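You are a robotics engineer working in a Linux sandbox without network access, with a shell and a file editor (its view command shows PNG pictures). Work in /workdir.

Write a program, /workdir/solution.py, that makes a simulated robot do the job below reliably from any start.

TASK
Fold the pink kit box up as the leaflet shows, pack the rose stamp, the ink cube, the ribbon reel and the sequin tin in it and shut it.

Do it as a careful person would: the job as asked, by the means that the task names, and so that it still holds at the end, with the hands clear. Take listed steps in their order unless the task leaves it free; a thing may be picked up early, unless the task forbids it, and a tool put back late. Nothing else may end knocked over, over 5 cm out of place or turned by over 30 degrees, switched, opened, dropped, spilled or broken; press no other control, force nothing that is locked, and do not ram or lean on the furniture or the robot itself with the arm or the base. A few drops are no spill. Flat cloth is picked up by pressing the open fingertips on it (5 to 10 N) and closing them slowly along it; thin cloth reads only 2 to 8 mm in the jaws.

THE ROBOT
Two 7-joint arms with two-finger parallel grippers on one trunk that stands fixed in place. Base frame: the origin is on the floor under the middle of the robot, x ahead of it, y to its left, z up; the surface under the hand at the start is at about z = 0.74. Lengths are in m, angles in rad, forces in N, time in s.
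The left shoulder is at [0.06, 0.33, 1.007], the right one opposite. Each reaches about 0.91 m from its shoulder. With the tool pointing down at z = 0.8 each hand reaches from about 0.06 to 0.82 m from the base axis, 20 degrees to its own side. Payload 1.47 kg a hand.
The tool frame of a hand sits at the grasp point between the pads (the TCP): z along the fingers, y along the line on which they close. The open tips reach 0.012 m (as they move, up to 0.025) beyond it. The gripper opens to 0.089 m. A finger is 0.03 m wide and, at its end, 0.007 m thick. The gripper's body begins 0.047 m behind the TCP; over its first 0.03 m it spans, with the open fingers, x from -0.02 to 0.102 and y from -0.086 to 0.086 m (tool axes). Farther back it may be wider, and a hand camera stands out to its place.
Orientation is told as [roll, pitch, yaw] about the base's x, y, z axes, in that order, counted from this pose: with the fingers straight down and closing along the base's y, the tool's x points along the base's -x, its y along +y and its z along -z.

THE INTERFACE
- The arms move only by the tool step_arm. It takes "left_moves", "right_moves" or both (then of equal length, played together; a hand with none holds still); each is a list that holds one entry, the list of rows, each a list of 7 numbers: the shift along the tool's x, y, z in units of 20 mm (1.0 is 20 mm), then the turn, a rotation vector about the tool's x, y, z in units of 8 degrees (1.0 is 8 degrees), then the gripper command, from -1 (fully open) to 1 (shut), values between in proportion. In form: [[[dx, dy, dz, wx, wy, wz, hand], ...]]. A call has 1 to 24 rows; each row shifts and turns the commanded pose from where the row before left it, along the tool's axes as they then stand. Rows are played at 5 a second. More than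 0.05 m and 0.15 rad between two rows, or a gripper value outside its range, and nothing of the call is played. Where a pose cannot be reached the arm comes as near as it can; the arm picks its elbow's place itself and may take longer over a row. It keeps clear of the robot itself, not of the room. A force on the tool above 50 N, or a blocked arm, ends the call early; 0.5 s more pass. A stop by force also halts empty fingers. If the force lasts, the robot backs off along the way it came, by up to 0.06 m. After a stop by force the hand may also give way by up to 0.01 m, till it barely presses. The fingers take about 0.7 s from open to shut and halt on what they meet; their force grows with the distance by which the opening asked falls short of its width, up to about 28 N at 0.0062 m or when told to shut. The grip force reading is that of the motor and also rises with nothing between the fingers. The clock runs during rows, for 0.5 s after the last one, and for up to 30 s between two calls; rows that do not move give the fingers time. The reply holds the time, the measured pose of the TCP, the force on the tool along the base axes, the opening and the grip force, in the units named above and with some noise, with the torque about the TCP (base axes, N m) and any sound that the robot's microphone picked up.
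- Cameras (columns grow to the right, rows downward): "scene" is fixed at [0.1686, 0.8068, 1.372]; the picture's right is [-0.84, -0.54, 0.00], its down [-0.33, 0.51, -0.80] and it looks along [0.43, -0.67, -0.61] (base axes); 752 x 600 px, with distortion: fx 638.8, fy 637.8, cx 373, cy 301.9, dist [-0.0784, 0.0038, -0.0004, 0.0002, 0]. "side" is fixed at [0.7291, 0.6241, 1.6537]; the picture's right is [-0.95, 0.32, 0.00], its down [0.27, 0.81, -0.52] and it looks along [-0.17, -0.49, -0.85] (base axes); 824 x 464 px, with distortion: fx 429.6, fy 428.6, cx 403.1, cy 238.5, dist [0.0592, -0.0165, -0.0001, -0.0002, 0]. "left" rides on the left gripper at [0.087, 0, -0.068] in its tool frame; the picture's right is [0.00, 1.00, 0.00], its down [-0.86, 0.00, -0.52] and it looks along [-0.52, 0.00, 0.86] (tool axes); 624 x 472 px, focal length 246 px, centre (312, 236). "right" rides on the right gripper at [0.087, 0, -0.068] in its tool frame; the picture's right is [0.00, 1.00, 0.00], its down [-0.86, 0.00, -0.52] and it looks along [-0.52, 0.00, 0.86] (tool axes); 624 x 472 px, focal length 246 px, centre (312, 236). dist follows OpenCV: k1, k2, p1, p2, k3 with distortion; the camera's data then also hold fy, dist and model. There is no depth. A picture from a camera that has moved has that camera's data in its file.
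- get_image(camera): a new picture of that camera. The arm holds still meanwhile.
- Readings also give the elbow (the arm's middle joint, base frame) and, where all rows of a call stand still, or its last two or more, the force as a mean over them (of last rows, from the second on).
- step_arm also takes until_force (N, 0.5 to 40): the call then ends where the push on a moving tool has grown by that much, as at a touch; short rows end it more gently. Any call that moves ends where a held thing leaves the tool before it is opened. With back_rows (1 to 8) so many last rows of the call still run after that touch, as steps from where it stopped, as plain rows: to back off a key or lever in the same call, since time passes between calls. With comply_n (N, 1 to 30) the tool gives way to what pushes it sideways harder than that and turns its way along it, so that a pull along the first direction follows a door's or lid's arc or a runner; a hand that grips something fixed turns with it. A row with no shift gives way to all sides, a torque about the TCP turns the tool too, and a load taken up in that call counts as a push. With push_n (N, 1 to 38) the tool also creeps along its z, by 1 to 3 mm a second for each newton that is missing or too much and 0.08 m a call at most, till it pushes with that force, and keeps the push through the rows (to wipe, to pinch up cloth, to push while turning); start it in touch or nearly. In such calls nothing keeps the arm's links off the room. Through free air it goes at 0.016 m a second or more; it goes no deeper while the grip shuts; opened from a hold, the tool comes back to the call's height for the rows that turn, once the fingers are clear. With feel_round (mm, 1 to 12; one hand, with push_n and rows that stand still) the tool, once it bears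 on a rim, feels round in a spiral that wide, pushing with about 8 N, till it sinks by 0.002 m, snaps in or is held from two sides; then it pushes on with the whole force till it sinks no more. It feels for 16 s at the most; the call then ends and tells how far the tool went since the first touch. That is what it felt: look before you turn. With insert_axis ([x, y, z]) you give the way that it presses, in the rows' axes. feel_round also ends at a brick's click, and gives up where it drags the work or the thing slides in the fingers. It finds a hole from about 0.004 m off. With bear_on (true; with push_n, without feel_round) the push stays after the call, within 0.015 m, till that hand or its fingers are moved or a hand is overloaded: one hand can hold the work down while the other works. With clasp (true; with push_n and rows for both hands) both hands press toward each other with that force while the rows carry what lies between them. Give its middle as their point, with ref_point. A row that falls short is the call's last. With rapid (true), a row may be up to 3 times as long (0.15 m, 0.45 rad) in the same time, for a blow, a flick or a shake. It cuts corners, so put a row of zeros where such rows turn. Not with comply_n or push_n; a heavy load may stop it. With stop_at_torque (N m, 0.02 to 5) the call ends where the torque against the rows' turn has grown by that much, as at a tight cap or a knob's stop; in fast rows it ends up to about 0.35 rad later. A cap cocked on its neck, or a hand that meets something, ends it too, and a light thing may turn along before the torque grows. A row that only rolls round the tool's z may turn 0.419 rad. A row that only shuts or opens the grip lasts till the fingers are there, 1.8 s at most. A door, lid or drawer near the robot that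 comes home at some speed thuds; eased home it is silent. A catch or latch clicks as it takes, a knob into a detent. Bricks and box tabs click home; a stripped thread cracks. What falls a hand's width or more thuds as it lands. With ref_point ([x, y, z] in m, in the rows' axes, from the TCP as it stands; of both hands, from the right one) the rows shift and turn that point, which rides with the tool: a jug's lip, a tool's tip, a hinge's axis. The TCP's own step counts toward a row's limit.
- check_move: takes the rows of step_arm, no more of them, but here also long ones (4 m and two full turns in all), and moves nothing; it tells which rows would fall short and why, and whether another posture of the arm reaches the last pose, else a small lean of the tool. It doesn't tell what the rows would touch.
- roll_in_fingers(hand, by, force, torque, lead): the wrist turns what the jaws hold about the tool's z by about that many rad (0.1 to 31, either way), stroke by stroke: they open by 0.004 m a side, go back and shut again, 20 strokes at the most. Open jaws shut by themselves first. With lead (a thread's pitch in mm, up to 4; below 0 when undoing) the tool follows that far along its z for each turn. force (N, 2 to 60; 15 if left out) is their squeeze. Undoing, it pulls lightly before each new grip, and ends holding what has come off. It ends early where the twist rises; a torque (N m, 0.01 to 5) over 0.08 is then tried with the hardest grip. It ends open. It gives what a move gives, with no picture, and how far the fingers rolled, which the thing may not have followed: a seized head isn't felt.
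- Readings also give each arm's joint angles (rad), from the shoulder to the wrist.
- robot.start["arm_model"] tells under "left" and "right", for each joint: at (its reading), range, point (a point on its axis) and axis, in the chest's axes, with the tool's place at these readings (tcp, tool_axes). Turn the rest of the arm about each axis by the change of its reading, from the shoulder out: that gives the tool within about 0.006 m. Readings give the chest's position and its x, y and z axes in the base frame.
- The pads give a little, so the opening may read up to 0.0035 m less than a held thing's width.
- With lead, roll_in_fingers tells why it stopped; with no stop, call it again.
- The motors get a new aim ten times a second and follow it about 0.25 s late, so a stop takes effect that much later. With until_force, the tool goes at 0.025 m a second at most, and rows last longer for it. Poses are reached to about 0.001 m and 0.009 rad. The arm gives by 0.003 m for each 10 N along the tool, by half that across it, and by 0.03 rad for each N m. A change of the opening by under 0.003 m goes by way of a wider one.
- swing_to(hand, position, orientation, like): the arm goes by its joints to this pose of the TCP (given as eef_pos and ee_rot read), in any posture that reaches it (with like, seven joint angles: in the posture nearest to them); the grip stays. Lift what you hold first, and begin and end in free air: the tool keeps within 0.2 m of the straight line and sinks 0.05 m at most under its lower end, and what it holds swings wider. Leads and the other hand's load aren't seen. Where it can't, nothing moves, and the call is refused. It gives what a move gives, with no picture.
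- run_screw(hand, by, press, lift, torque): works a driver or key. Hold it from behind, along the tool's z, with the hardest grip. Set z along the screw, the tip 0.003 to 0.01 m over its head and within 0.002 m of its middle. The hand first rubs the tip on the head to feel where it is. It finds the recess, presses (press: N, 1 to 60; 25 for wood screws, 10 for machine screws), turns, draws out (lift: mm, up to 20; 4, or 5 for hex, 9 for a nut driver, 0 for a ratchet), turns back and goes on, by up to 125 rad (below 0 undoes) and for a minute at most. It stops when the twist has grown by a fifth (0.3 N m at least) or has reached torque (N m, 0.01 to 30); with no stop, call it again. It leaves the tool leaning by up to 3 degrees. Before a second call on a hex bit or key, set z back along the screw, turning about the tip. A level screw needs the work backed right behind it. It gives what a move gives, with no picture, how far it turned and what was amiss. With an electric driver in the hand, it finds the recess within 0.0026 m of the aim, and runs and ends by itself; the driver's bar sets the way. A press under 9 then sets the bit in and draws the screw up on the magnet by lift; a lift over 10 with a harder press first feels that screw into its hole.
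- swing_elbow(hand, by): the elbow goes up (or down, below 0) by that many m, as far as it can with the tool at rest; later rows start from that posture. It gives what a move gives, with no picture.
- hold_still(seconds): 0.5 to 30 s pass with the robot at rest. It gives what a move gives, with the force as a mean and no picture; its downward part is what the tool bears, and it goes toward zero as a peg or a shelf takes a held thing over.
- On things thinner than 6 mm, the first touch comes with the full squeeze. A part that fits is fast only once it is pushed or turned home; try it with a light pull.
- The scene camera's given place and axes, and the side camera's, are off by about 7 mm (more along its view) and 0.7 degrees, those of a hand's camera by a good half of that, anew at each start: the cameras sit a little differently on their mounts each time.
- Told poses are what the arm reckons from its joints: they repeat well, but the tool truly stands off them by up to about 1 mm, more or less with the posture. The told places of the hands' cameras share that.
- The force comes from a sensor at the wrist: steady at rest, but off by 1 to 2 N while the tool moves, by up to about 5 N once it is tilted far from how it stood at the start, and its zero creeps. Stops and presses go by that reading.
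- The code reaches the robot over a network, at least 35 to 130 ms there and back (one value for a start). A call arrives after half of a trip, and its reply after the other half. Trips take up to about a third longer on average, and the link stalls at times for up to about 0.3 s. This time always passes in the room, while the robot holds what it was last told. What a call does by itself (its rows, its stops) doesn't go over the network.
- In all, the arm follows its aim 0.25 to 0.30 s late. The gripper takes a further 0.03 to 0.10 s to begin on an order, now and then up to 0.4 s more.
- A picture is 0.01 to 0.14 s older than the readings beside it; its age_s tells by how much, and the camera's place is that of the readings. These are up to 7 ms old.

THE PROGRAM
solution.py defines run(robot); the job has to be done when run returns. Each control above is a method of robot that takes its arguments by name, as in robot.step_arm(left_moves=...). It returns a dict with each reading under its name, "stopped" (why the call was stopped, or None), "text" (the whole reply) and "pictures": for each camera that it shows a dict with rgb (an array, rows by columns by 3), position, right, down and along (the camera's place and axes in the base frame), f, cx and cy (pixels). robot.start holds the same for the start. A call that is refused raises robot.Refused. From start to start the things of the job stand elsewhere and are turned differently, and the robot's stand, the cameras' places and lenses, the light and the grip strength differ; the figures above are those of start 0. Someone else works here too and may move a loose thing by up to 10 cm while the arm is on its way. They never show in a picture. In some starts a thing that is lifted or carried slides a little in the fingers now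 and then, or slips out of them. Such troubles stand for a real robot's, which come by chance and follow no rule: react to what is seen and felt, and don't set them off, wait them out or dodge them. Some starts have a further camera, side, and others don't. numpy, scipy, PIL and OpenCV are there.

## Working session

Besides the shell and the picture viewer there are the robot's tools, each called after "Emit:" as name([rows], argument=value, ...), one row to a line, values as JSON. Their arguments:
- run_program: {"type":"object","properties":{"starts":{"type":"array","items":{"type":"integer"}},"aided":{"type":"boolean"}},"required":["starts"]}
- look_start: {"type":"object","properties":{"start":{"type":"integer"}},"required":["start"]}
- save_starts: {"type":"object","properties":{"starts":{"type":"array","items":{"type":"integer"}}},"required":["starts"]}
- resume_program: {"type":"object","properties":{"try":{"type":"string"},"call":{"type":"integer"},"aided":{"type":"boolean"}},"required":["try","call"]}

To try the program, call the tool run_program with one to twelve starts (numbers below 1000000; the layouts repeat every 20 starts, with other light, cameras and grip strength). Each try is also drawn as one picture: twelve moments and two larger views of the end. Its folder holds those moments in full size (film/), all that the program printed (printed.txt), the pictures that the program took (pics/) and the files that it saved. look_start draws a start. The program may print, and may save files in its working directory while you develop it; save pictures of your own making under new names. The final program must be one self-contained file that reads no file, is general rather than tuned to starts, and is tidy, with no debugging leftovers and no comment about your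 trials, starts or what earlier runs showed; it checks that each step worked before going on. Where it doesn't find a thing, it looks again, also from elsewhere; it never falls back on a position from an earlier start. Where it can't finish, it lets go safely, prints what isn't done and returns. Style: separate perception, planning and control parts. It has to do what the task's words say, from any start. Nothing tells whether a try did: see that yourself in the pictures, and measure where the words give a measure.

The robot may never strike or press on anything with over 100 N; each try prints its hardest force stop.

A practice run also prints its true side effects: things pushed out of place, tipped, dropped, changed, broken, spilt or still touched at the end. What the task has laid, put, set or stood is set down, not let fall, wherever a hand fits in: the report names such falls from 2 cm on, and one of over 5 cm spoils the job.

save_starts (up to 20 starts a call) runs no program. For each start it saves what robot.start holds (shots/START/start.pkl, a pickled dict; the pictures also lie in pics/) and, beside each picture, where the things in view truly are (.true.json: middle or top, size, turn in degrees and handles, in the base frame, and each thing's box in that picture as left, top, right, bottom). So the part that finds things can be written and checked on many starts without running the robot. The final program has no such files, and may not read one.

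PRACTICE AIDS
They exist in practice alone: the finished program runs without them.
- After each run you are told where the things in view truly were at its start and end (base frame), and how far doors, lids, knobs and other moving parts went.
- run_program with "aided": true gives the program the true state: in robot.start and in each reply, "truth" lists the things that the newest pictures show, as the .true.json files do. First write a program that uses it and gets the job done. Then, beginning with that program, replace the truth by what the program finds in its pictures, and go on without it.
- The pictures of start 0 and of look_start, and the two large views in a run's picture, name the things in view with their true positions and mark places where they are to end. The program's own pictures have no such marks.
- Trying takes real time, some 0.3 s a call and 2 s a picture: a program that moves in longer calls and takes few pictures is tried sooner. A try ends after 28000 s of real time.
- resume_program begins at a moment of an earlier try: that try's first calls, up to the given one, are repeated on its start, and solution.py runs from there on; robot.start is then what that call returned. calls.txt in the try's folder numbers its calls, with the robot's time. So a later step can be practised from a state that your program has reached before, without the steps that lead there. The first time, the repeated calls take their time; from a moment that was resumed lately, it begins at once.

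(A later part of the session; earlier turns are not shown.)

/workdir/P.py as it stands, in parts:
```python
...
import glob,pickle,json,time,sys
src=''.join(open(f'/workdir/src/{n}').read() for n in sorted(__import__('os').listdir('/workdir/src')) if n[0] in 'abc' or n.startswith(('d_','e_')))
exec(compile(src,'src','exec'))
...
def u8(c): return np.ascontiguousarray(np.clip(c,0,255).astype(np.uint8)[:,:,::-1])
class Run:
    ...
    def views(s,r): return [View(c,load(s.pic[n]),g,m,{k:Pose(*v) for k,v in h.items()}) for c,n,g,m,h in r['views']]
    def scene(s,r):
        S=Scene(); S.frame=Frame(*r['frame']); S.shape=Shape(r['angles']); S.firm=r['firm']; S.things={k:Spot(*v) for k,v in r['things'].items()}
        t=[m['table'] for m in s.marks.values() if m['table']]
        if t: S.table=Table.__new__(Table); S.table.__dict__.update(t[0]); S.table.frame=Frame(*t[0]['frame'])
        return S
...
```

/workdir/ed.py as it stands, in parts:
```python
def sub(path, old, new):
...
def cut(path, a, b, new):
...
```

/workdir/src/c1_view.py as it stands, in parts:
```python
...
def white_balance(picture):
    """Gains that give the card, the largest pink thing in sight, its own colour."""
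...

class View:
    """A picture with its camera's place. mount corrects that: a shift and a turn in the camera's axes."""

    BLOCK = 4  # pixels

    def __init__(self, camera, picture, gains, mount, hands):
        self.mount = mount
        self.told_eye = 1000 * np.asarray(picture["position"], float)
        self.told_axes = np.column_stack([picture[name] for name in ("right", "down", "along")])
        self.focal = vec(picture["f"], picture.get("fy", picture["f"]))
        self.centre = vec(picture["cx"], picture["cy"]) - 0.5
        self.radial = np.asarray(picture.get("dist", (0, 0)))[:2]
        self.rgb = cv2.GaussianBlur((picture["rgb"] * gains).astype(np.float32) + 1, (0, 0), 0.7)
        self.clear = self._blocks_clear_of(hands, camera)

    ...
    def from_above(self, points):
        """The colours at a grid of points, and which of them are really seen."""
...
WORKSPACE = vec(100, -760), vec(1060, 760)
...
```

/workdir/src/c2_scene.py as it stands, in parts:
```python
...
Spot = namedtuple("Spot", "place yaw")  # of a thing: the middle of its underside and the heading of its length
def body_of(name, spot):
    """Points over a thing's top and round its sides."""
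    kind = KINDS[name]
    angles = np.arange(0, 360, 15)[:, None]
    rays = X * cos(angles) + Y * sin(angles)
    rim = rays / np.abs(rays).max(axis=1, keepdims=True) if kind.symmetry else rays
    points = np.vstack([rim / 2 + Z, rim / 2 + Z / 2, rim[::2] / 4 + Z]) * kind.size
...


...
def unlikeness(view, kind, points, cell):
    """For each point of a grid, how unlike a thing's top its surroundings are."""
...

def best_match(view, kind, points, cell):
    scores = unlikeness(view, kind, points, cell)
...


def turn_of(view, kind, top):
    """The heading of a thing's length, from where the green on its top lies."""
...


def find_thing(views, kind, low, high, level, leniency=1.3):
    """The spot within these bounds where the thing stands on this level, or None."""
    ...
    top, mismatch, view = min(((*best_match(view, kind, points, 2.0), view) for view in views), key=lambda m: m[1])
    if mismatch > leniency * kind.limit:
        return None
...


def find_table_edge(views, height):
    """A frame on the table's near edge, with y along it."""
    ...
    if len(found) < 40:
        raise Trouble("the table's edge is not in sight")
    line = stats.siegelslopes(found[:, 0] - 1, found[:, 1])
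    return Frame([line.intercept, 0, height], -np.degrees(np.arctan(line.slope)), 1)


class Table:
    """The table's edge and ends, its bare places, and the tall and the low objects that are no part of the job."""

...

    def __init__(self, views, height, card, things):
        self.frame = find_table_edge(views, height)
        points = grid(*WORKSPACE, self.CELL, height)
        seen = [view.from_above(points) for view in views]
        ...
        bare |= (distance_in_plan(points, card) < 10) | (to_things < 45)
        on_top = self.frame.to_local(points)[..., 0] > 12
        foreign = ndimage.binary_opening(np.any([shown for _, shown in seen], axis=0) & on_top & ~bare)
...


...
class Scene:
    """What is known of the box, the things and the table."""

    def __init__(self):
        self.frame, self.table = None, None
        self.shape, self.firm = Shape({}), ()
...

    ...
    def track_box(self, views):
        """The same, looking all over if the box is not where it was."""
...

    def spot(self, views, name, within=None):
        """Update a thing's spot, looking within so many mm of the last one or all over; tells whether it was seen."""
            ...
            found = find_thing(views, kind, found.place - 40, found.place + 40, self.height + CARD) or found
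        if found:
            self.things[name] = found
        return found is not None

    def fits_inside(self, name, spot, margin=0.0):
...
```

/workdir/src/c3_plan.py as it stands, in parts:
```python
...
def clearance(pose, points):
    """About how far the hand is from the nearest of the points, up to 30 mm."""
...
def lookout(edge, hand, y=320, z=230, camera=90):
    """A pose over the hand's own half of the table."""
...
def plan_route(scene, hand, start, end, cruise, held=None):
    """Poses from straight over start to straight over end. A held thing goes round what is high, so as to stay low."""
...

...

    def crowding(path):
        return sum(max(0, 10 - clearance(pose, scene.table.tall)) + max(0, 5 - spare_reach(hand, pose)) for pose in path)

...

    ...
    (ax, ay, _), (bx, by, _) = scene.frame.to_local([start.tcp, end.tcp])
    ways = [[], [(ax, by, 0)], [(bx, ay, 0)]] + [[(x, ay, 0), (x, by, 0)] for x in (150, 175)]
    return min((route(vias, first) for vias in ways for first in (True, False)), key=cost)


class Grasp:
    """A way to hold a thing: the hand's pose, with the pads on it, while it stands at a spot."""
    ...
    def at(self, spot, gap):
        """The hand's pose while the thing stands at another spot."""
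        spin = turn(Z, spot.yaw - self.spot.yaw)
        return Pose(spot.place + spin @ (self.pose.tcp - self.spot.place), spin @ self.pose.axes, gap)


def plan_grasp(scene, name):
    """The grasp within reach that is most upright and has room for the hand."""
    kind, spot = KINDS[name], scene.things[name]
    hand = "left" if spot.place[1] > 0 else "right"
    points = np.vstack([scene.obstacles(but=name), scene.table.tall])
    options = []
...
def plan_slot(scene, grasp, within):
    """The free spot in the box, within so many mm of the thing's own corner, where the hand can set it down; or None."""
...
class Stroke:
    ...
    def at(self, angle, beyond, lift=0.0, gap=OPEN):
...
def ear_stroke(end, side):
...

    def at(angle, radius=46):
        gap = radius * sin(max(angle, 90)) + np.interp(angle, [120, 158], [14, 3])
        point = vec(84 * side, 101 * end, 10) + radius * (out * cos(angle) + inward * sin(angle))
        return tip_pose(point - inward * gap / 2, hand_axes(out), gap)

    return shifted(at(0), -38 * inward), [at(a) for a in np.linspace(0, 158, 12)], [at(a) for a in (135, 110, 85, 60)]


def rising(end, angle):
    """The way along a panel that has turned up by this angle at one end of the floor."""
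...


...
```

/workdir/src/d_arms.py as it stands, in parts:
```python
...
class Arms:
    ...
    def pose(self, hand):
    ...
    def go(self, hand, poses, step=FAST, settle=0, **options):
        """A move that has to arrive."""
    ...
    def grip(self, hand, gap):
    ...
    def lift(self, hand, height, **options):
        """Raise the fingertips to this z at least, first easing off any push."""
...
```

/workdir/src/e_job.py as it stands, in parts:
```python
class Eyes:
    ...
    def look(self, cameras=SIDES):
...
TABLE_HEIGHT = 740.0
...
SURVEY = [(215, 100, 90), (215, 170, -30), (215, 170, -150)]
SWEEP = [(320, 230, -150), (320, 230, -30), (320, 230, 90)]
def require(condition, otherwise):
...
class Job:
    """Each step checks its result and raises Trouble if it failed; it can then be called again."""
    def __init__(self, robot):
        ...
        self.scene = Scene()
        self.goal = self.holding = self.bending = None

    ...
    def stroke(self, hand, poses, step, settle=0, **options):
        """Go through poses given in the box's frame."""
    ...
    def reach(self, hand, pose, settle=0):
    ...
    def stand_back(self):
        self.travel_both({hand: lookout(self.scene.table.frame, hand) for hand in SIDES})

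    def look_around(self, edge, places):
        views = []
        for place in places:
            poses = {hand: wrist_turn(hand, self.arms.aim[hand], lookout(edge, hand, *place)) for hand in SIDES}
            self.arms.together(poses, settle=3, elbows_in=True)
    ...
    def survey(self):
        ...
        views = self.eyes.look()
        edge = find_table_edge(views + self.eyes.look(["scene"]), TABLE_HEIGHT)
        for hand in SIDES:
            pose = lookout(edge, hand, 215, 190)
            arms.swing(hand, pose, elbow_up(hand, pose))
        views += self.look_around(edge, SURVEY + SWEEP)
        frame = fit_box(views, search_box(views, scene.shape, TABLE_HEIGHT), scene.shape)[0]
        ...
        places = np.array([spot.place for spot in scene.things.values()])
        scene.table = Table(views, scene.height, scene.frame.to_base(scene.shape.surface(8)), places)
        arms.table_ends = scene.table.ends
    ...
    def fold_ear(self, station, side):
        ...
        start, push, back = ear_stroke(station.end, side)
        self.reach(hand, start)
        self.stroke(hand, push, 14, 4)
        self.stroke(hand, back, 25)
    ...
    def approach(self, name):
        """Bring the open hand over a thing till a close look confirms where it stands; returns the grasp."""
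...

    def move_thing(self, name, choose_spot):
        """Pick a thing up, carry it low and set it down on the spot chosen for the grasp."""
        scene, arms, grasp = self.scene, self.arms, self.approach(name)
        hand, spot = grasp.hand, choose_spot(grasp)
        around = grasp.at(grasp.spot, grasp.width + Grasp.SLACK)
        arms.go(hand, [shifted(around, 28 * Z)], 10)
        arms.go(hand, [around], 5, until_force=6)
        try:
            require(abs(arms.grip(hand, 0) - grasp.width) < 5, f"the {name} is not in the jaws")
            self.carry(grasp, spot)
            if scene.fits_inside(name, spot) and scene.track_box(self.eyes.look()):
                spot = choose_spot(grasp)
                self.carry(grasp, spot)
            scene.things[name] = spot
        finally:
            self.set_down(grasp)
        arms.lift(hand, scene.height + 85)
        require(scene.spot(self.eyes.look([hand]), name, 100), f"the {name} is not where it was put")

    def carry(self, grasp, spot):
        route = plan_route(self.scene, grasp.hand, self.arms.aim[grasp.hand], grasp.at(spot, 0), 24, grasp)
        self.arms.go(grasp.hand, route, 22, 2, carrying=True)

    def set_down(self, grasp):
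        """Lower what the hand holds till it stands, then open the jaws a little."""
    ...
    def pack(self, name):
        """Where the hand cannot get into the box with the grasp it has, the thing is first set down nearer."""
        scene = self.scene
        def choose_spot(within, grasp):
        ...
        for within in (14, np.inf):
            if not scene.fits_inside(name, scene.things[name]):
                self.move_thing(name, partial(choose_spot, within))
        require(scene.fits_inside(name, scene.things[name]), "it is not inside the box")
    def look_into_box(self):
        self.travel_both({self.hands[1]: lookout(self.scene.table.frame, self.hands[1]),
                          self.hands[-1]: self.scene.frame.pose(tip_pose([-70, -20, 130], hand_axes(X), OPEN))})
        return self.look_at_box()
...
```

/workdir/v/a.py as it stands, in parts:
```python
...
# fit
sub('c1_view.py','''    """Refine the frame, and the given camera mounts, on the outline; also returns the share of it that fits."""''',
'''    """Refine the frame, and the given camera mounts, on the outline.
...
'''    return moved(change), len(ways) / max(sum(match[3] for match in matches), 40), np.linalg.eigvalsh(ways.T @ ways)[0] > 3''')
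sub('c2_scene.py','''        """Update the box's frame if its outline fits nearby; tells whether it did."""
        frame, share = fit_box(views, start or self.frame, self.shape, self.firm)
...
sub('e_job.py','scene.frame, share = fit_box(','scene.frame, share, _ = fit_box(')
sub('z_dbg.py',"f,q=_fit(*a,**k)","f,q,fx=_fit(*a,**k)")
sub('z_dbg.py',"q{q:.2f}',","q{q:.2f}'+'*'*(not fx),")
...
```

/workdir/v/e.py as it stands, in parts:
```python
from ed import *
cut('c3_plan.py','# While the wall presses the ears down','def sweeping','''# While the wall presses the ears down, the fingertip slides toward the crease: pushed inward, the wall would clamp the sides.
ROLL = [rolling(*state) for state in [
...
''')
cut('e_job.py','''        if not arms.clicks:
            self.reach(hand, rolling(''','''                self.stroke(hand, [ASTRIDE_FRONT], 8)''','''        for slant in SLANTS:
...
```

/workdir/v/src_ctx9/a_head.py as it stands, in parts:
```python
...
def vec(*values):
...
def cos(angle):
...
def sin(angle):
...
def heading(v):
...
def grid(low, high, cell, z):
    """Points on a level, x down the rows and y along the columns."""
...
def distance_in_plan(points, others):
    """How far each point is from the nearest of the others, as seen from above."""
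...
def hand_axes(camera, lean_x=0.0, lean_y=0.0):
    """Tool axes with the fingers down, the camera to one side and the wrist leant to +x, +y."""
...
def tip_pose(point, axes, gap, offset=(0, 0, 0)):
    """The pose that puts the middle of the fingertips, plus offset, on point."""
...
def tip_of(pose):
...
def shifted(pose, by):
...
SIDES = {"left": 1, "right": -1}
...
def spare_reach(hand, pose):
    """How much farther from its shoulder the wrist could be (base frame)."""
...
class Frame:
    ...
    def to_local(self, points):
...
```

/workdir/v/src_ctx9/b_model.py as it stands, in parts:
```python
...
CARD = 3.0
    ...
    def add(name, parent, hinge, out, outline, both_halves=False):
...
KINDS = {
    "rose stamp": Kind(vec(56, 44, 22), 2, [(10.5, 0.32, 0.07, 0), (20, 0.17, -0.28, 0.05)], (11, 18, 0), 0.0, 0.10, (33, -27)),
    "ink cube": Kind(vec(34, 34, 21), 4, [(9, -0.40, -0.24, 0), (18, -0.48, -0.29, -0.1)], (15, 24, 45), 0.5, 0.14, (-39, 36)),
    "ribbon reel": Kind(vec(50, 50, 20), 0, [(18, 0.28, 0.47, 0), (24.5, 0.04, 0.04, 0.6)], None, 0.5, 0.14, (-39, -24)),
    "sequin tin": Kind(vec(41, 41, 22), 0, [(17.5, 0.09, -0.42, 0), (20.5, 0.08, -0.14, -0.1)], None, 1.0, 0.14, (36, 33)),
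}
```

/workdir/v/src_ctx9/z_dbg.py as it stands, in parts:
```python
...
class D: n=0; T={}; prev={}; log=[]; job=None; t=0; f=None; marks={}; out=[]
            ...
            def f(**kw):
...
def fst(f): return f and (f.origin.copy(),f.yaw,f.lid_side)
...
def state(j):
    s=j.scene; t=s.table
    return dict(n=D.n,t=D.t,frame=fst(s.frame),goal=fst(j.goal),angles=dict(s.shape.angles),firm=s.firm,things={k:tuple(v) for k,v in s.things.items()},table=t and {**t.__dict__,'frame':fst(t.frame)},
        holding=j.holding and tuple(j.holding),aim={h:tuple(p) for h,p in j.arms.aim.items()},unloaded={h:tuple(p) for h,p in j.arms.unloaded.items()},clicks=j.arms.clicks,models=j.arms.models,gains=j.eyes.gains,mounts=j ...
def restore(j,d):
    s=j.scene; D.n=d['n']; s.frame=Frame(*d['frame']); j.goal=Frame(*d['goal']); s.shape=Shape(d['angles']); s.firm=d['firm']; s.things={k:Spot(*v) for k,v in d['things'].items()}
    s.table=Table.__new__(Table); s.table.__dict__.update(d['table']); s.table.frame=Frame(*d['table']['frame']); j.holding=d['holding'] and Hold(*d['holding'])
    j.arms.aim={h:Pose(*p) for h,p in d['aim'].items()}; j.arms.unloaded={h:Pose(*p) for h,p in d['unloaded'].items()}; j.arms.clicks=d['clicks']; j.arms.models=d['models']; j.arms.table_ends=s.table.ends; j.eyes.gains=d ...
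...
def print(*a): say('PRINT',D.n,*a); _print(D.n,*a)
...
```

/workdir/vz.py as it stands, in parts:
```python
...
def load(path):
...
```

```bash
cd /workdir && cat > e1.py <<'E'
from ed import *
cut('c3_plan.py','    def at(angle, radius=46):','def rising','''    def at(angle, radius=46):
        gap = radius * sin(max(angle, 90)) + np.interp(angle, [-55, 30, 120, 158], [-36, 14, 14, 3])
        point = vec(84 * side, 101 * end, 10) + radius * (out * cos(angle) + inward * sin(angle))
        return tip_pose(point - inward * gap / 2, hand_axes(out), gap)

    return shifted(at(-55), -6 * inward), [at(a) for a in np.linspace(-40, 158, 15)], [at(a) for a in (135, 110, 85, 60)]


''')
sub('e_job.py','''        self.reach(hand, start)
        self.stroke(hand, push, 14, 4)''','''        self.reach(hand, start, settle=1)
        self.stroke(hand, push, 14, 4)''')
sub('c3_plan.py','+ max(0, 5 - spare_reach(hand, pose)) for pose in path)','+ 20 * max(0, 6 - spare_reach(hand, pose)) for pose in path)')
sub('c3_plan.py','[[(x, ay, 0), (x, by, 0)] for x in (150, 175)]','[[(x, ay, 0), (x, y, 0)] for x in (150, 175) for y in (by, 110)]')
cut('c2_scene.py','def best_match','def turn_of','''def best_match(view, kind, points, cell, taken=False):
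    scores = np.where(taken, np.inf, unlikeness(view, kind, points, cell))
    return points.reshape(-1, 3)[scores.argmin()], scores.min()


''')
cut('c2_scene.py','def find_thing','    if mismatch >','''def find_thing(views, kind, low, high, level, others, leniency=1.3):
    """The spot within these bounds, and apart from the others' places, where the thing stands on this level; or None."""
    points = grid(low, high, 2.0, level + kind.size[2])
    taken = len(others) > 0 and distance_in_plan(points, others) < 30
    top, mismatch, view = min(((*best_match(view, kind, points, 2.0, taken), view) for view in views), key=lambda m: m[1])
''')
cut('c2_scene.py','        kind = KINDS[name]\n        if within:','        if found:\n','''        others = np.array([spot.place for other, spot in self.things.items() if other != name])
        find = partial(find_thing, views, KINDS[name], others=others)
        if within:
            found = find(self.things[name].place - within, self.things[name].place + within, self.height)
        else:
            found = find(*WORKSPACE, self.height, leniency=1.0)
        if found and np.abs(self.frame.to_local(found.place)).max() < 80:
            found = find(found.place - 40, found.place + 40, self.height + CARD) or found
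''')
sub('e_job.py','tip_pose([-70, -20, 130]','tip_pose([-25, -15, 130]')
E
./py e1.py; ./py v/routes.py
```

```text
61 stamp z70 n25/7 r121 c30 t1 | cube z72 n38/11 r22 c7 t2 | reel z69 n17/7 r96 c30 t2 | tin z71 n29/11 r46 c5 t2
64 stamp z71 n15/5 r252 c30 t1 | cube z72 n39/7 r163 c21 t2 | reel z69 n20/7 r200 c30 t1 | tin z71 n40/5 r135 c16 t2
74 stamp z70 n27/7 r104 c30 t1 | cube z72 n33/5 r39 c12 t1 | reel z69 n17/6 r226 c30 t2 | tin z71 n34/6 r70 c12 t1
88 stamp z70 n32/7 r71 c25 t1 | cube z72 n30/5 r107 c19 t1 | reel z69 n18/6 r342 c30 t1 | tin z76 n47/7 r87 c14 t2
97 stamp z71 n34/6 r73 c16 t1 | cube z72 n28/5 r90 c10 t2 | reel z70 n39/5 r75 c15 t2 | tin z71 n20/6 r172 c30 t1
100 stamp z70 n22/6 r66 c30 t1 | cube z72 n43/6 r58 c12 t2 | reel z69 n21/7 r73 c30 t2 | tin z71 n32/6 r62 c12 t2
105 stamp z71 n26/8 r161 c30 t1 | cube z72 n43/6 r92 c8 t2 | reel z69 n28/6 r27 c30 t1 | tin z71 n26/5 r113 c23 t1
106 stamp z70 n23/7 r255 c30 t1 | cube z72 n38/7 r61 c28 t2 | reel z75 n31/5 r29 c13 t1 | tin z71 n30/6 r116 c-5 t1
107 stamp z71 n15/6 r66 c30 t1 | cube z72 n35/7 r21 c18 t1 | reel z82 n26/6 r24 c30 t1 | tin z143 n30/22 r19 c15 t2
111 stamp z70 n28/8 r287 c30 t1 | cube z72 n38/11 r116 c19 t2 | reel z69 n31/6 r57 c30 t2 | tin z71 n28/11 r115 c19 t2
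112 stamp z71 n29/9 r46 c30 t1 | cube z72 n38/10 r20 c30 t2 | reel z69 n16/7 r220 c30 t2 | tin z71 n29/13 r23 c1 t2
115 stamp z71 n30/8 r111 c15 t1 | cube z72 n29/5 r104 c19 t2 | reel z69 n16/7 r262 c30 t3 | tin z71 n28/5 r108 c20 t2
116 stamp z71 n25/10 r81 c30 t1 | cube z72 n33/5 r85 c-1 t2 | reel z69 n16/6 r300 c30 t2 | tin z71 n33/5 r86 c-1 t2
118 stamp z70 n28/8 r129 c30 t1 | cube z72 n38/5 r18 c14 t2 | reel z69 n16/7 r115 c30 t2 | tin z71 n30/8 r22 c13 t2
119 stamp z70 n19/6 r252 c30 t1 | cube z72 n39/7 r54 c30 t2 | reel z69 n16/6 r271 c30 t2 | tin z71 n29/6 r82 c8 t2
```

```bash
cd /workdir && cat > v/r1.py <<'E'
from P import *
R=Run(sys.argv[1]); i=int(sys.argv[2]); name=list(KINDS)[i-14]; S=R.scene(R.marks[i])
g=plan_grasp(S,name); sp=plan_slot(S,g,14); e=g.at(sp,0)
p=plan_route(S,g.hand,g.pose._replace(gap=0),e,24,g)
print('grasp cam',heading(g.pose.axes[:,0]),'z',g.pose.axes[:,2],'end cam',heading(e.axes[:,0]),e.axes[:,2])
for q in p[::3]: print(S.frame.to_local(tip_of(q)).round(),round(heading(q.axes[:,0])),round(spare_reach(g.hand,q)),round(clearance(q,S.table.tall)))
t=S.frame.to_local(S.table.tall); t=t[(t[:,2]<20)&(np.abs(t[:,1]-150)<350)]
print([(y,round(t[np.abs(t[:,1]-y)<25,0].min())) for y in range(-100,451,50)])
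E
./py v/r1.py 063_start107 17
```

```text
grasp cam -135.0 z [ 0.18  0.18 -0.97] end cam 179.7667528454319 [ 0.26 -0.   -0.97]
[210. 386.  24.] -135 72 15
[179. 369. 143.] -135 86 30
[179. 321. 132.] -135 80 30
[179. 273. 117.] -135 71 30
[179. 225.  89.] -135 59 30
[179. 177.  50.] -135 45 30
[179. 129.  24.] -135 25 30
[149. 100.  24.] -135 36 30
[107.  77.  87.] -152 74 30
[65. 54. 83.] -169 112 30Traceback (most recent call last):
  File "/workdir/v/r1.py", line 8, in <module>
    print([(y,round(t[np.abs(t[:,1]-y)<25,0].min())) for y in range(-100,451,50)])
                    ~~~~~~~~~~~~~~~~~~~~~~~~~~~~^^
    return umr_minimum(a, axis, None, out, keepdims, initial, where)
ValueError: zero-size array to reduction operation minimum which has no identity
```

```bash
cd /workdir && cat > e1.py <<'E'
from ed import *
cut('e_job.py','    def move_thing','    def carry','''    def move_thing(self, name, choose_spot):
        """Pick a thing up, carry it low and set it down on the spot chosen for the grasp."""
        self.carried = None
        scene, arms, grasp = self.scene, self.arms, self.approach(name)
        hand, spot = grasp.hand, choose_spot(grasp)
        around = grasp.at(grasp.spot, grasp.width + Grasp.SLACK)
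        arms.go(hand, [shifted(around, 28 * Z)], 10)
        arms.go(hand, [around], 5, until_force=6)
        try:
            require(abs(arms.grip(hand, 0) - grasp.width) < 5, f"the {name} is not in the jaws")
            self.carried = name
            self.carry(grasp, spot)
            if scene.fits_inside(name, spot) and scene.track_box(self.eyes.look()):
                self.carry(grasp, choose_spot(grasp))
            self.carried = None
        finally:
            scene.things[name] = grasp.spot_under(arms.aim[hand])
            self.set_down(grasp)
        arms.lift(hand, scene.height + 85)
        require(scene.spot(self.eyes.look([hand]), name, 100), f"the {name} is not where it was put")

''')
sub('e_job.py','self.goal = self.holding = self.bending = None','self.goal = self.holding = self.bending = self.carried = None')
sub('e_job.py','''        """Where the hand cannot get into the box with the grasp it has, the thing is first set down nearer."""''',
'''        """Set a thing in its corner, also if it has fallen into the box; an awkward grasp first sets it down nearer."""''')
sub('e_job.py','''            if not scene.fits_inside(name, scene.things[name]):
                self.move''','''            if self.carried == name or not scene.fits_inside(name, scene.things[name]):
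                self.move''')
sub('c3_plan.py','''spin @ self.pose.axes, gap)

''','''spin @ self.pose.axes, gap)

    def spot_under(self, pose):
        """About where the thing comes to stand if it is lowered from this pose of the hand."""
        spun = heading(pose.axes[:, 0]) - heading(self.pose.axes[:, 0])
        return Spot(tip_of(pose) * (X + Y) + self.spot.place * Z, self.spot.yaw + spun)

''')
E
./py e1.py; cat > v/fp.py <<'E'
from P import *
from multiprocessing import Pool
def one(d):
    R=Run(d.split('/')[-2]); out=[]; seen=set()
    for r in R.log:
        if r['kind']=='spot' and len(r['views'])>2 and (r['n'],r['args'][0]) not in seen and all(n in r['T'] for n in KINDS):
            name=r['args'][0]; seen.add((r['n'],name)); k=KINDS[name]; V=R.views(r); h=r['frame'][0][2]
            pts=grid(*WORKSPACE,2.,h+k.size[2]); C={n:1000*np.array(r['T'][n]['centre']) for n in KINDS}
            own=distance_in_plan(pts,C[name][None]); oth=distance_in_plan(pts,np.array([c for n,c in C.items() if n!=name]))
            s=np.min([unlikeness(v,k,pts,2.) for v in V],axis=0); f=np.where((own>30)&(oth>30),s,9)
            out.append((name,d.split('/')[-2][9:],r['n'],s[own<8].min(),f.min(),pts.reshape(-1,3)[f.argmin()][:2],s[oth<=30].min()))
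    return out
if __name__=='__main__':
    A=sum(Pool(4).map(one,sorted(glob.glob('/workdir/runs/'+sys.argv[1]+'*/log.pkl'))),[])
    for n,k in KINDS.items():
        B=[a for a in A if a[0]==n]; print(n,k.limit,len(B),'true',[(a[1],a[2],round(float(a[3]),3)) for a in sorted(B,key=lambda a:-a[3])[:5]],'\n  false',[(a[1],a[2],round(float(a[4]),3),a[5].tolist()) for a in sorted(B,key=lambda a:a[4])[:3]],'on others',round(min(a[6] for a in B),3))
E
time ./py v/fp.py 063
```

```text
rose stamp 0.1 25 true [('107', 567, 0.072), ('107', 481, 0.071), ('107', 77, 0.058), ('105', 474, 0.052), ('112', 534, 0.049)] 
  false [('102', 257, 0.129, [468.0, -214.0]), ('102', 214, 0.129, [494.0, -214.0]), ('106', 74, 0.138, [518.0, -276.0])] on others 0.162
ink cube 0.14 25 true [('107', 567, 0.085), ('107', 481, 0.082), ('102', 257, 0.073), ('102', 214, 0.07), ('112', 534, 0.065)] 
  false [('102', 69, 0.091, [418.0, 740.0]), ('111', 508, 0.124, [428.0, 742.0]), ('111', 545, 0.124, [428.0, 742.0])] on others 0.168
ribbon reel 0.14 25 true [('107', 481, 0.125), ('107', 77, 0.103), ('107', 567, 0.092), ('106', 450, 0.064), ('111', 67, 0.061)] 
  false [('106', 74, 0.159, [750.0, -316.0]), ('105', 67, 0.166, [716.0, -264.0]), ('111', 67, 0.193, [698.0, -336.0])] on others 0.261
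sequin tin 0.14 25 true [('107', 567, 0.138), ('111', 545, 0.077), ('111', 508, 0.076), ('119', 499, 0.076), ('119', 532, 0.075)] 
  false [('111', 508, 0.14, [290.0, 216.0]), ('116', 66, 0.146, [300.0, 286.0]), ('112', 77, 0.147, [436.0, 240.0])] on others 0.13
real	3m47.132s
user	6m36.445s
sys	0m12.882s
```

```bash
cd /workdir && cat > v/g.py <<'E'
from P import *
ims=[]
for run,n,name,at in (('063_start102',69,'ink cube',(418,740)),('063_start111',508,'sequin tin',(290,216)),('063_start107',567,'sequin tin',(755,-30)),('063_start107',77,'ribbon reel',(803,-329)),('063_start106',74,'ribbon reel',(750,-316))):
    R=Run(run); r=R.at(n,'spot',name); k=KINDS[name]; top=vec(*at,740+k.size[2]); V=R.views(r)
    sc=[best_match(v,k,grid(top-40,top+40,2.,top[2]),2.)[1] for v in V]; v=V[int(np.argmin(sc))]
    ims.append(u8(v.from_above(grid(top-100,top+100,0.8,top[2]))[0][:250,:250]))
cv2.imwrite('v/a.png',np.hstack(ims))
E
./py v/g.py
```

```text
(no output)
```

View /workdir/v/a.png

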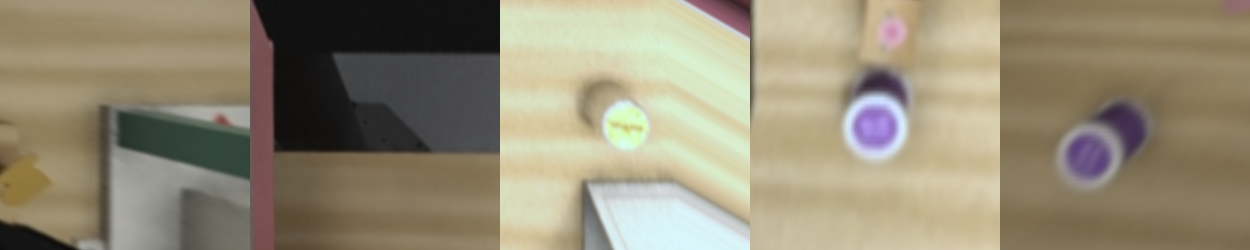

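```bash
cd /workdir && grep -n "spot_under\|self.carried" src/*.py | wc -l; cat > e1.py <<'E'
from ed import *
cut('c2_scene.py','def find_thing','    if mismatch >','''def find_thing(views, kind, possible, low, high, level, leniency=1.3):
    """The spot within these bounds, among the possible ones, where the thing stands on this level; or None."""
    points = grid(low, high, 2.0, level + kind.size[2])
    among = possible(points)
    top, mismatch, view = min(((*best_match(view, kind, points, 2.0, among), view) for view in views), key=lambda m: m[1])
''')
cut('c2_scene.py','def best_match','def turn_of','''def best_match(view, kind, points, cell, among=True):
    scores = np.where(among, unlikeness(view, kind, points, cell), np.inf)
    return points.reshape(-1, 3)[scores.argmin()], scores.min()


''')
cut('c2_scene.py','        others = np.array([spot.place for other','        if within:\n','''        find = partial(find_thing, views, KINDS[name], partial(self.could_stand, name))
''')
sub('c2_scene.py','''    def spot(self, views''','''    def could_stand(self, name, points):
        """Which points are on the table, within an arm's reach and not taken by another thing."""
        possible = (self.edge.to_local(points)[..., 0] > 0) & (np.abs(points[..., 1]) < 650)
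        for other in self.things.keys() - {name}:
            possible &= np.linalg.norm((points - self.things[other].place)[..., :2], axis=-1) > 30
        return possible

    def spot(self, views''')
sub('c2_scene.py','self.frame, self.table = None, None','self.frame = self.edge = self.table = None')
sub('c2_scene.py','''    """The table's edge and ends, its bare''','''    """The table's ends, its bare''')
sub('c2_scene.py','''    def __init__(self, views, height, card, things):
        self.frame = find_table_edge(views, height)
        points = grid(*WORKSPACE, self.CELL, height)''','''    def __init__(self, views, edge, card, things):
        points = grid(*WORKSPACE, self.CELL, edge.origin[2])''')
sub('c2_scene.py','on_top = self.frame.to_local','on_top = edge.to_local')
sub('c2_scene.py','''    """What is known of the box, the things and the table."""''','''    """What is known of the box, the things, the table and its edge."""''')
import re
for f in ('c3_plan.py','e_job.py'):
    p='/workdir/src/'+f; s=open(p).read(); open(p,'w').write(s.replace('scene.table.frame','scene.edge'))
sub('e_job.py','''        edge = find_table_edge(views + self.eyes.look(["scene"]), TABLE_HEIGHT)
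        for hand in SIDES:
            pose = lookout(edge, hand, 215, 190)''','''        scene.edge = find_table_edge(views + self.eyes.look(["scene"]), TABLE_HEIGHT)
        for hand in SIDES:
            pose = lookout(scene.edge, hand, 215, 190)''')
sub('e_job.py','self.look_around(edge, SURVEY + SWEEP)','self.look_around(SURVEY + SWEEP)')
sub('e_job.py','self.look_around(self.scene.edge, SWEEP)','self.look_around(SWEEP)')
sub('e_job.py','def look_around(self, edge, places)','def look_around(self, places)')
sub('e_job.py','lookout(edge, hand, *place))','lookout(self.scene.edge, hand, *place))')
sub('e_job.py','''is not in sight")
        for name in KINDS:
            require(scene.spot(views, name) or''','''is not in sight")
        scene.edge, scene.things = find_table_edge(views, scene.height), {}
        for name in KINDS:
            require(scene.spot(views, name) or''')
sub('e_job.py','Table(views, scene.height, ','Table(views, scene.edge, ')
sub('z_dbg.py',"'frame':fst(t.frame)}","'frame':fst(s.edge)}")
sub('z_dbg.py',"s.table.frame=Frame","s.edge=Frame")
p='/workdir/P.py'; s=open(p).read(); open(p,'w').write(s.replace("S.table.frame=Frame","S.edge=Frame"))
E
./py e1.py; sed -i 's/f=np.where((own>30)&(oth>30),s,9)/f=np.where((own>45)\&(oth>30)\&(R.scene(r).edge.to_local(pts)[...,0]>0)\&(abs(pts[...,1])<650),s,9)/' v/fp.py; ./py v/fp.py 063
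```

```text
7
rose stamp 0.1 25 true [('107', 567, 0.072), ('107', 481, 0.071), ('107', 77, 0.058), ('105', 474, 0.052), ('112', 534, 0.049)] 
  false [('102', 257, 0.129, [468.0, -214.0]), ('102', 214, 0.129, [494.0, -214.0]), ('106', 74, 0.138, [518.0, -276.0])] on others 0.162
ink cube 0.14 25 true [('107', 567, 0.085), ('107', 481, 0.082), ('102', 257, 0.073), ('102', 214, 0.07), ('112', 534, 0.065)] 
  false [('107', 567, 0.132, [592.0, -242.0]), ('107', 77, 0.146, [570.0, 324.0]), ('107', 481, 0.15, [674.0, -156.0])] on others 0.168
ribbon reel 0.14 25 true [('107', 481, 0.125), ('107', 77, 0.103), ('107', 567, 0.092), ('106', 450, 0.064), ('111', 67, 0.061)] 
  false [('107', 77, 0.198, [510.0, 26.0]), ('106', 74, 0.219, [744.0, -310.0]), ('105', 67, 0.224, [708.0, -262.0])] on others 0.261
sequin tin 0.14 25 true [('107', 567, 0.138), ('111', 545, 0.077), ('111', 508, 0.076), ('119', 499, 0.076), ('119', 532, 0.075)] 
  false [('112', 534, 0.165, [606.0, 616.0]), ('112', 451, 0.166, [606.0, 616.0]), ('112', 77, 0.167, [606.0, 616.0])] on others 0.13
```

```bash
cd /workdir && cat > v/g.py <<'E'
from P import *
for d in sorted(glob.glob('/workdir/runs/0[56][379]*/log.pkl')):
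    R=Run(d.split('/')[-2])
    if 0 not in R.marks: continue
    r=[r for r in R.log if len(r['views'])>6][0]; o=[]
    for h in SIDES:
        P=[load(R.pic[n])['rgb'] for c,n,g,m,_ in r['views'] if c==h]
        o.append(f"{h[0]} g{R.marks[0]['gains'][h][[0,2]]} sat {np.mean([(p.max(-1)>250).mean() for p in P]):.2f}/{np.max([(p.max(-1)>250).mean() for p in P]):.2f} mean {np.mean(P):.0f}")
    print(d.split('/')[-2][9:],*o)
R=Run('063_start107'); r=R.at(567,'spot')
cv2.imwrite('v/a.png',cv2.resize(np.vstack([np.hstack([u8(load(R.pic[n])['rgb']) for c,n,g,m,_ in r['views'] if c==h]) for h in SIDES]),None,fx=.6,fy=.6))
E
./py v/g.py
```

```text
63 l g[0.96 1.01] sat 0.00/0.00 mean 132 r g[0.99 1.  ] sat 0.00/0.00 mean 110
68 l g[1.03 0.92] sat 0.00/0.00 mean 117 r g[1.04 0.92] sat 0.00/0.00 mean 102
69 l g[0.95 1.05] sat 0.05/0.18 mean 137 r g[0.97 1.08] sat 0.00/0.00 mean 104
70 l g[1.   1.04] sat 0.00/0.00 mean 118 r g[1.   1.02] sat 0.00/0.00 mean 113
73 l g[0.97 1.03] sat 0.00/0.00 mean 128 r g[1.02 1.02] sat 0.00/0.00 mean 123
77 l g[0.99 1.04] sat 0.00/0.00 mean 121 r g[0.99 1.04] sat 0.00/0.00 mean 114
61 l g[1.   1.01] sat 0.00/0.00 mean 117 r g[1.01 1.02] sat 0.00/0.00 mean 121
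64 l g[1.01 0.95] sat 0.00/0.00 mean 110 r g[1.03 0.94] sat 0.00/0.00 mean 96
74 l g[0.99 0.98] sat 0.00/0.00 mean 121 r g[1. 1.] sat 0.00/0.00 mean 95
75 l g[0.95 1.06] sat 0.00/0.00 mean 124 r g[0.98 1.05] sat 0.00/0.00 mean 111
88 l g[0.97 1.02] sat 0.00/0.00 mean 125 r g[0.98 1.01] sat 0.00/0.00 mean 98
97 l g[0.96 1.03] sat 0.00/0.00 mean 98 r g[0.98 1.04] sat 0.00/0.00 mean 113
100 l g[0.97 1.06] sat 0.00/0.00 mean 113 r g[0.97 1.05] sat 0.00/0.00 mean 100
102 l g[0.98 1.01] sat 0.00/0.00 mean 100 r g[0.98 1.  ] sat 0.00/0.00 mean 102
105 l g[1.   0.98] sat 0.00/0.00 mean 113 r g[0.99 1.03] sat 0.00/0.00 mean 103
106 l g[1.05 0.97] sat 0.00/0.00 mean 111 r g[0.98 0.99] sat 0.00/0.00 mean 99
107 l g[1.   1.06] sat 0.01/0.04 mean 139 r g[0.85 1.2 ] sat 0.18/0.24 mean 148
111 l g[0.96 1.03] sat 0.00/0.00 mean 113 r g[0.91 1.06] sat 0.00/0.00 mean 114
112 l g[1.05 1.  ] sat 0.00/0.01 mean 134 r g[1.05 1.03] sat 0.00/0.00 mean 105
115 l g[0.93 1.14] sat 0.03/0.14 mean 135 r g[0.98 1.02] sat 0.00/0.00 mean 117
116 l g[0.99 1.06] sat 0.00/0.00 mean 114 r g[0.98 1.06] sat 0.00/0.00 mean 102
118 l g[0.96 1.07] sat 0.02/0.06 mean 142 r g[1.01 1.07] sat 0.00/0.00 mean 118
119 l g[1.   1.05] sat 0.00/0.00 mean 129 r g[0.99 1.06] sat 0.00/0.00 mean 109
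```

View /workdir/v/a.png

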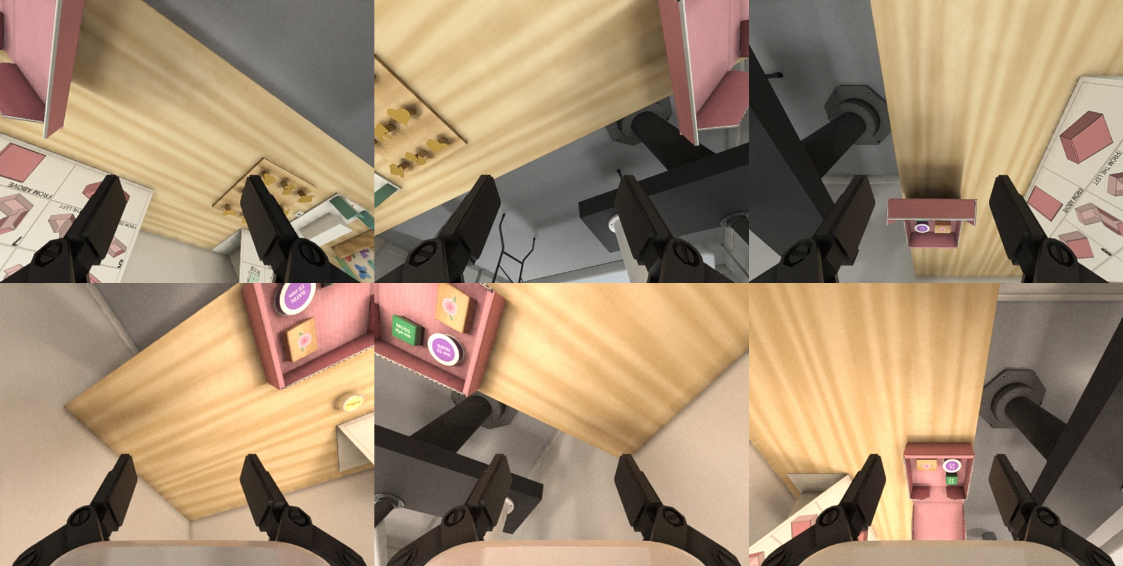

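Emit:
save_starts(starts=[500,501,502,503,504,505,506,507,508,509,510,511,512,513,514,515,516,517,518,519])

```text
shots/500: start.pkl, pics/000_scene.true.json, pics/000_right.true.json, pics/000_left.true.json, pics/000_side.true.json
shots/501: start.pkl, pics/000_scene.true.json, pics/000_right.true.json, pics/000_left.true.json, pics/000_side.true.json
shots/502: start.pkl, pics/000_scene.true.json, pics/000_right.true.json, pics/000_left.true.json, pics/000_side.true.json
shots/503: start.pkl, pics/000_scene.true.json, pics/000_right.true.json, pics/000_left.true.json, pics/000_side.true.json
shots/504: start.pkl, pics/000_scene.true.json, pics/000_right.true.json, pics/000_left.true.json, pics/000_side.true.json
shots/505: start.pkl, pics/000_scene.true.json, pics/000_right.true.json, pics/000_left.true.json, pics/000_side.true.json
shots/506: start.pkl, pics/000_scene.true.json, pics/000_right.true.json, pics/000_left.true.json, pics/000_side.true.json
shots/507: start.pkl, pics/000_scene.true.json, pics/000_right.true.json, pics/000_left.true.json, pics/000_side.true.json
shots/508: start.pkl, pics/000_scene.true.json, pics/000_right.true.json, pics/000_left.true.json, pics/000_side.true.json
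shots/509: start.pkl, pics/000_scene.true.json, pics/000_right.true.json, pics/000_left.true.json, pics/000_side.true.json
shots/510: start.pkl, pics/000_scene.true.json, pics/000_right.true.json, pics/000_left.true.json, pics/000_side.true.json
shots/511: start.pkl, pics/000_scene.true.json, pics/000_right.true.json, pics/000_left.true.json, pics/000_side.true.json
shots/512: start.pkl, pics/000_scene.true.json, pics/000_right.true.json, pics/000_left.true.json, pics/000_side.true.json
shots/513: start.pkl, pics/000_scene.true.json, pics/000_right.true.json, pics/000_left.true.json, pics/000_side.true.json
shots/514: start.pkl, pics/000_scene.true.json, pics/000_right.true.json, pics/000_left.true.json, pics/000_side.true.json
shots/515: start.pkl, pics/000_scene.true.json, pics/000_right.true.json, pics/000_left.true.json, pics/000_side.true.json
shots/516: start.pkl, pics/000_scene.true.json, pics/000_right.true.json, pics/000_left.true.json, pics/000_side.true.json
shots/517: start.pkl, pics/000_scene.true.json, pics/000_right.true.json, pics/000_left.true.json, pics/000_side.true.json
shots/518: start.pkl, pics/000_scene.true.json, pics/000_right.true.json, pics/000_left.true.json, pics/000_side.true.json
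shots/519: start.pkl, pics/000_scene.true.json, pics/000_right.true.json, pics/000_left.true.json, pics/000_side.true.json
```

```bash
cd /workdir && cat > e1.py <<'E'
from ed import *
sub('c1_view.py','''class View:
''','''def balanced(rgb, gains):
    """The picture with the gains applied; an overexposed channel is at least as bright as the others."""
    colours = (rgb * gains).astype(np.float32)
    return np.where(rgb > 248, colours.max(axis=-1, keepdims=True), colours)


class View:
''')
sub('c1_view.py','(picture["rgb"] * gains).astype(np.float32) + 1','balanced(picture["rgb"], gains) + 1')
E
./py e1.py; ./py v/fp.py 063_start107; cat > v/g.py <<'E'
from P import *
for s in range(500,520):
    st=pickle.load(open(f'/workdir/shots/{s}/start.pkl','rb'))
    print(s,*[f"{c[0]} {white_balance(st['pictures'][c])[[0,2]]} {(st['pictures'][c]['rgb'].max(-1)>250).mean():.2f} {st['pictures'][c]['rgb'].mean():.0f}" for c in SIDES])
E
./py v/g.py
```

```text
rose stamp 0.1 3 true [('107', 567, 0.072), ('107', 481, 0.071), ('107', 77, 0.058)] 
  false [('107', 77, 0.147, [518.0, 218.0]), ('107', 481, 0.148, [672.0, -72.0]), ('107', 567, 0.154, [674.0, -74.0])] on others 0.171
ink cube 0.14 3 true [('107', 567, 0.085), ('107', 481, 0.083), ('107', 77, 0.057)] 
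  false [('107', 77, 0.216, [458.0, -76.0]), ('107', 567, 0.221, [536.0, -232.0]), ('107', 481, 0.222, [674.0, -164.0])] on others 0.232
ribbon reel 0.14 3 true [('107', 481, 0.081), ('107', 77, 0.078), ('107', 567, 0.075)] 
  false [('107', 77, 0.197, [510.0, 26.0]), ('107', 567, 0.26, [568.0, -60.0]), ('107', 481, 0.266, [566.0, -58.0])] on others 0.274
sequin tin 0.14 3 true [('107', 567, 0.073), ('107', 481, 0.059), ('107', 77, 0.057)] 
  false [('107', 77, 0.171, [1012.0, 394.0]), ('107', 481, 0.191, [526.0, -216.0]), ('107', 567, 0.199, [816.0, -92.0])] on others 0.132
500 l [1.08 0.97] 0.01 157 r [1.07 1.  ] 0.00 159
501 l [0.95 1.02] 0.00 126 r [0.99 0.98] 0.00 130
502 l [0.96 1.06] 0.00 127 r [0.92 1.1 ] 0.00 126
503 l [1.04 0.98] 0.00 119 r [0.98 1.  ] 0.00 127
504 l [0.95 1.05] 0.00 113 r [0.93 1.07] 0.00 93
505 l [0.96 1.03] 0.00 119 r [0.94 1.04] 0.00 103
506 l [0.96 1.09] 0.01 148 r [0.98 1.09] 0.01 135
507 l [1.02 1.04] 0.11 154 r [1.02 1.03] 0.10 142
508 l [1.05 1.01] 0.00 110 r [1.03 1.03] 0.00 117
509 l [1.03 1.03] 0.00 134 r [1.02 1.02] 0.00 143
510 l [0.98 1.03] 0.00 113 r [0.99 1.03] 0.00 111
511 l [1.01 0.99] 0.00 138 r [1.01 1.  ] 0.00 126
512 l [0.99 0.99] 0.00 100 r [1.01 0.97] 0.00 110
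513 l [0.97 1.01] 0.00 107 r [0.96 1.01] 0.00 102
514 l [1.07 0.99] 0.00 140 r [1.   1.01] 0.00 111
515 l [0.96 1.  ] 0.00 118 r [1.01 0.97] 0.00 119
516 l [0.96 1.06] 0.00 119 r [0.98 1.05] 0.00 105
517 l [0.97 1.05] 0.00 136 r [0.97 1.02] 0.00 97
518 l [0.96 1.1 ] 0.00 113 r [0.96 1.09] 0.00 120
519 l [1.05 0.94] 0.00 132 r [1.01 0.97] 0.00 105
```

```bash
cd /workdir
grep -c "def balanced\|def could_stand" src/c1_view.py src/c2_scene.py; ./py v/routes.py | tail -2; ./py mk.py tries=3
```

```text
src/c1_view.py:1
src/c2_scene.py:1
118 stamp z70 n28/8 r129 c30 t2 | cube z72 n38/5 r18 c14 t2 | reel z69 n16/7 r115 c30 t1 | tin z71 n30/8 r22 c13 t2
119 stamp z70 n19/6 r252 c30 t1 | cube z72 n39/7 r54 c30 t2 | reel z69 n16/6 r271 c30 t2 | tin z71 n29/6 r82 c8 t2
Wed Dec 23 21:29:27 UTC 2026
1769 lines
```

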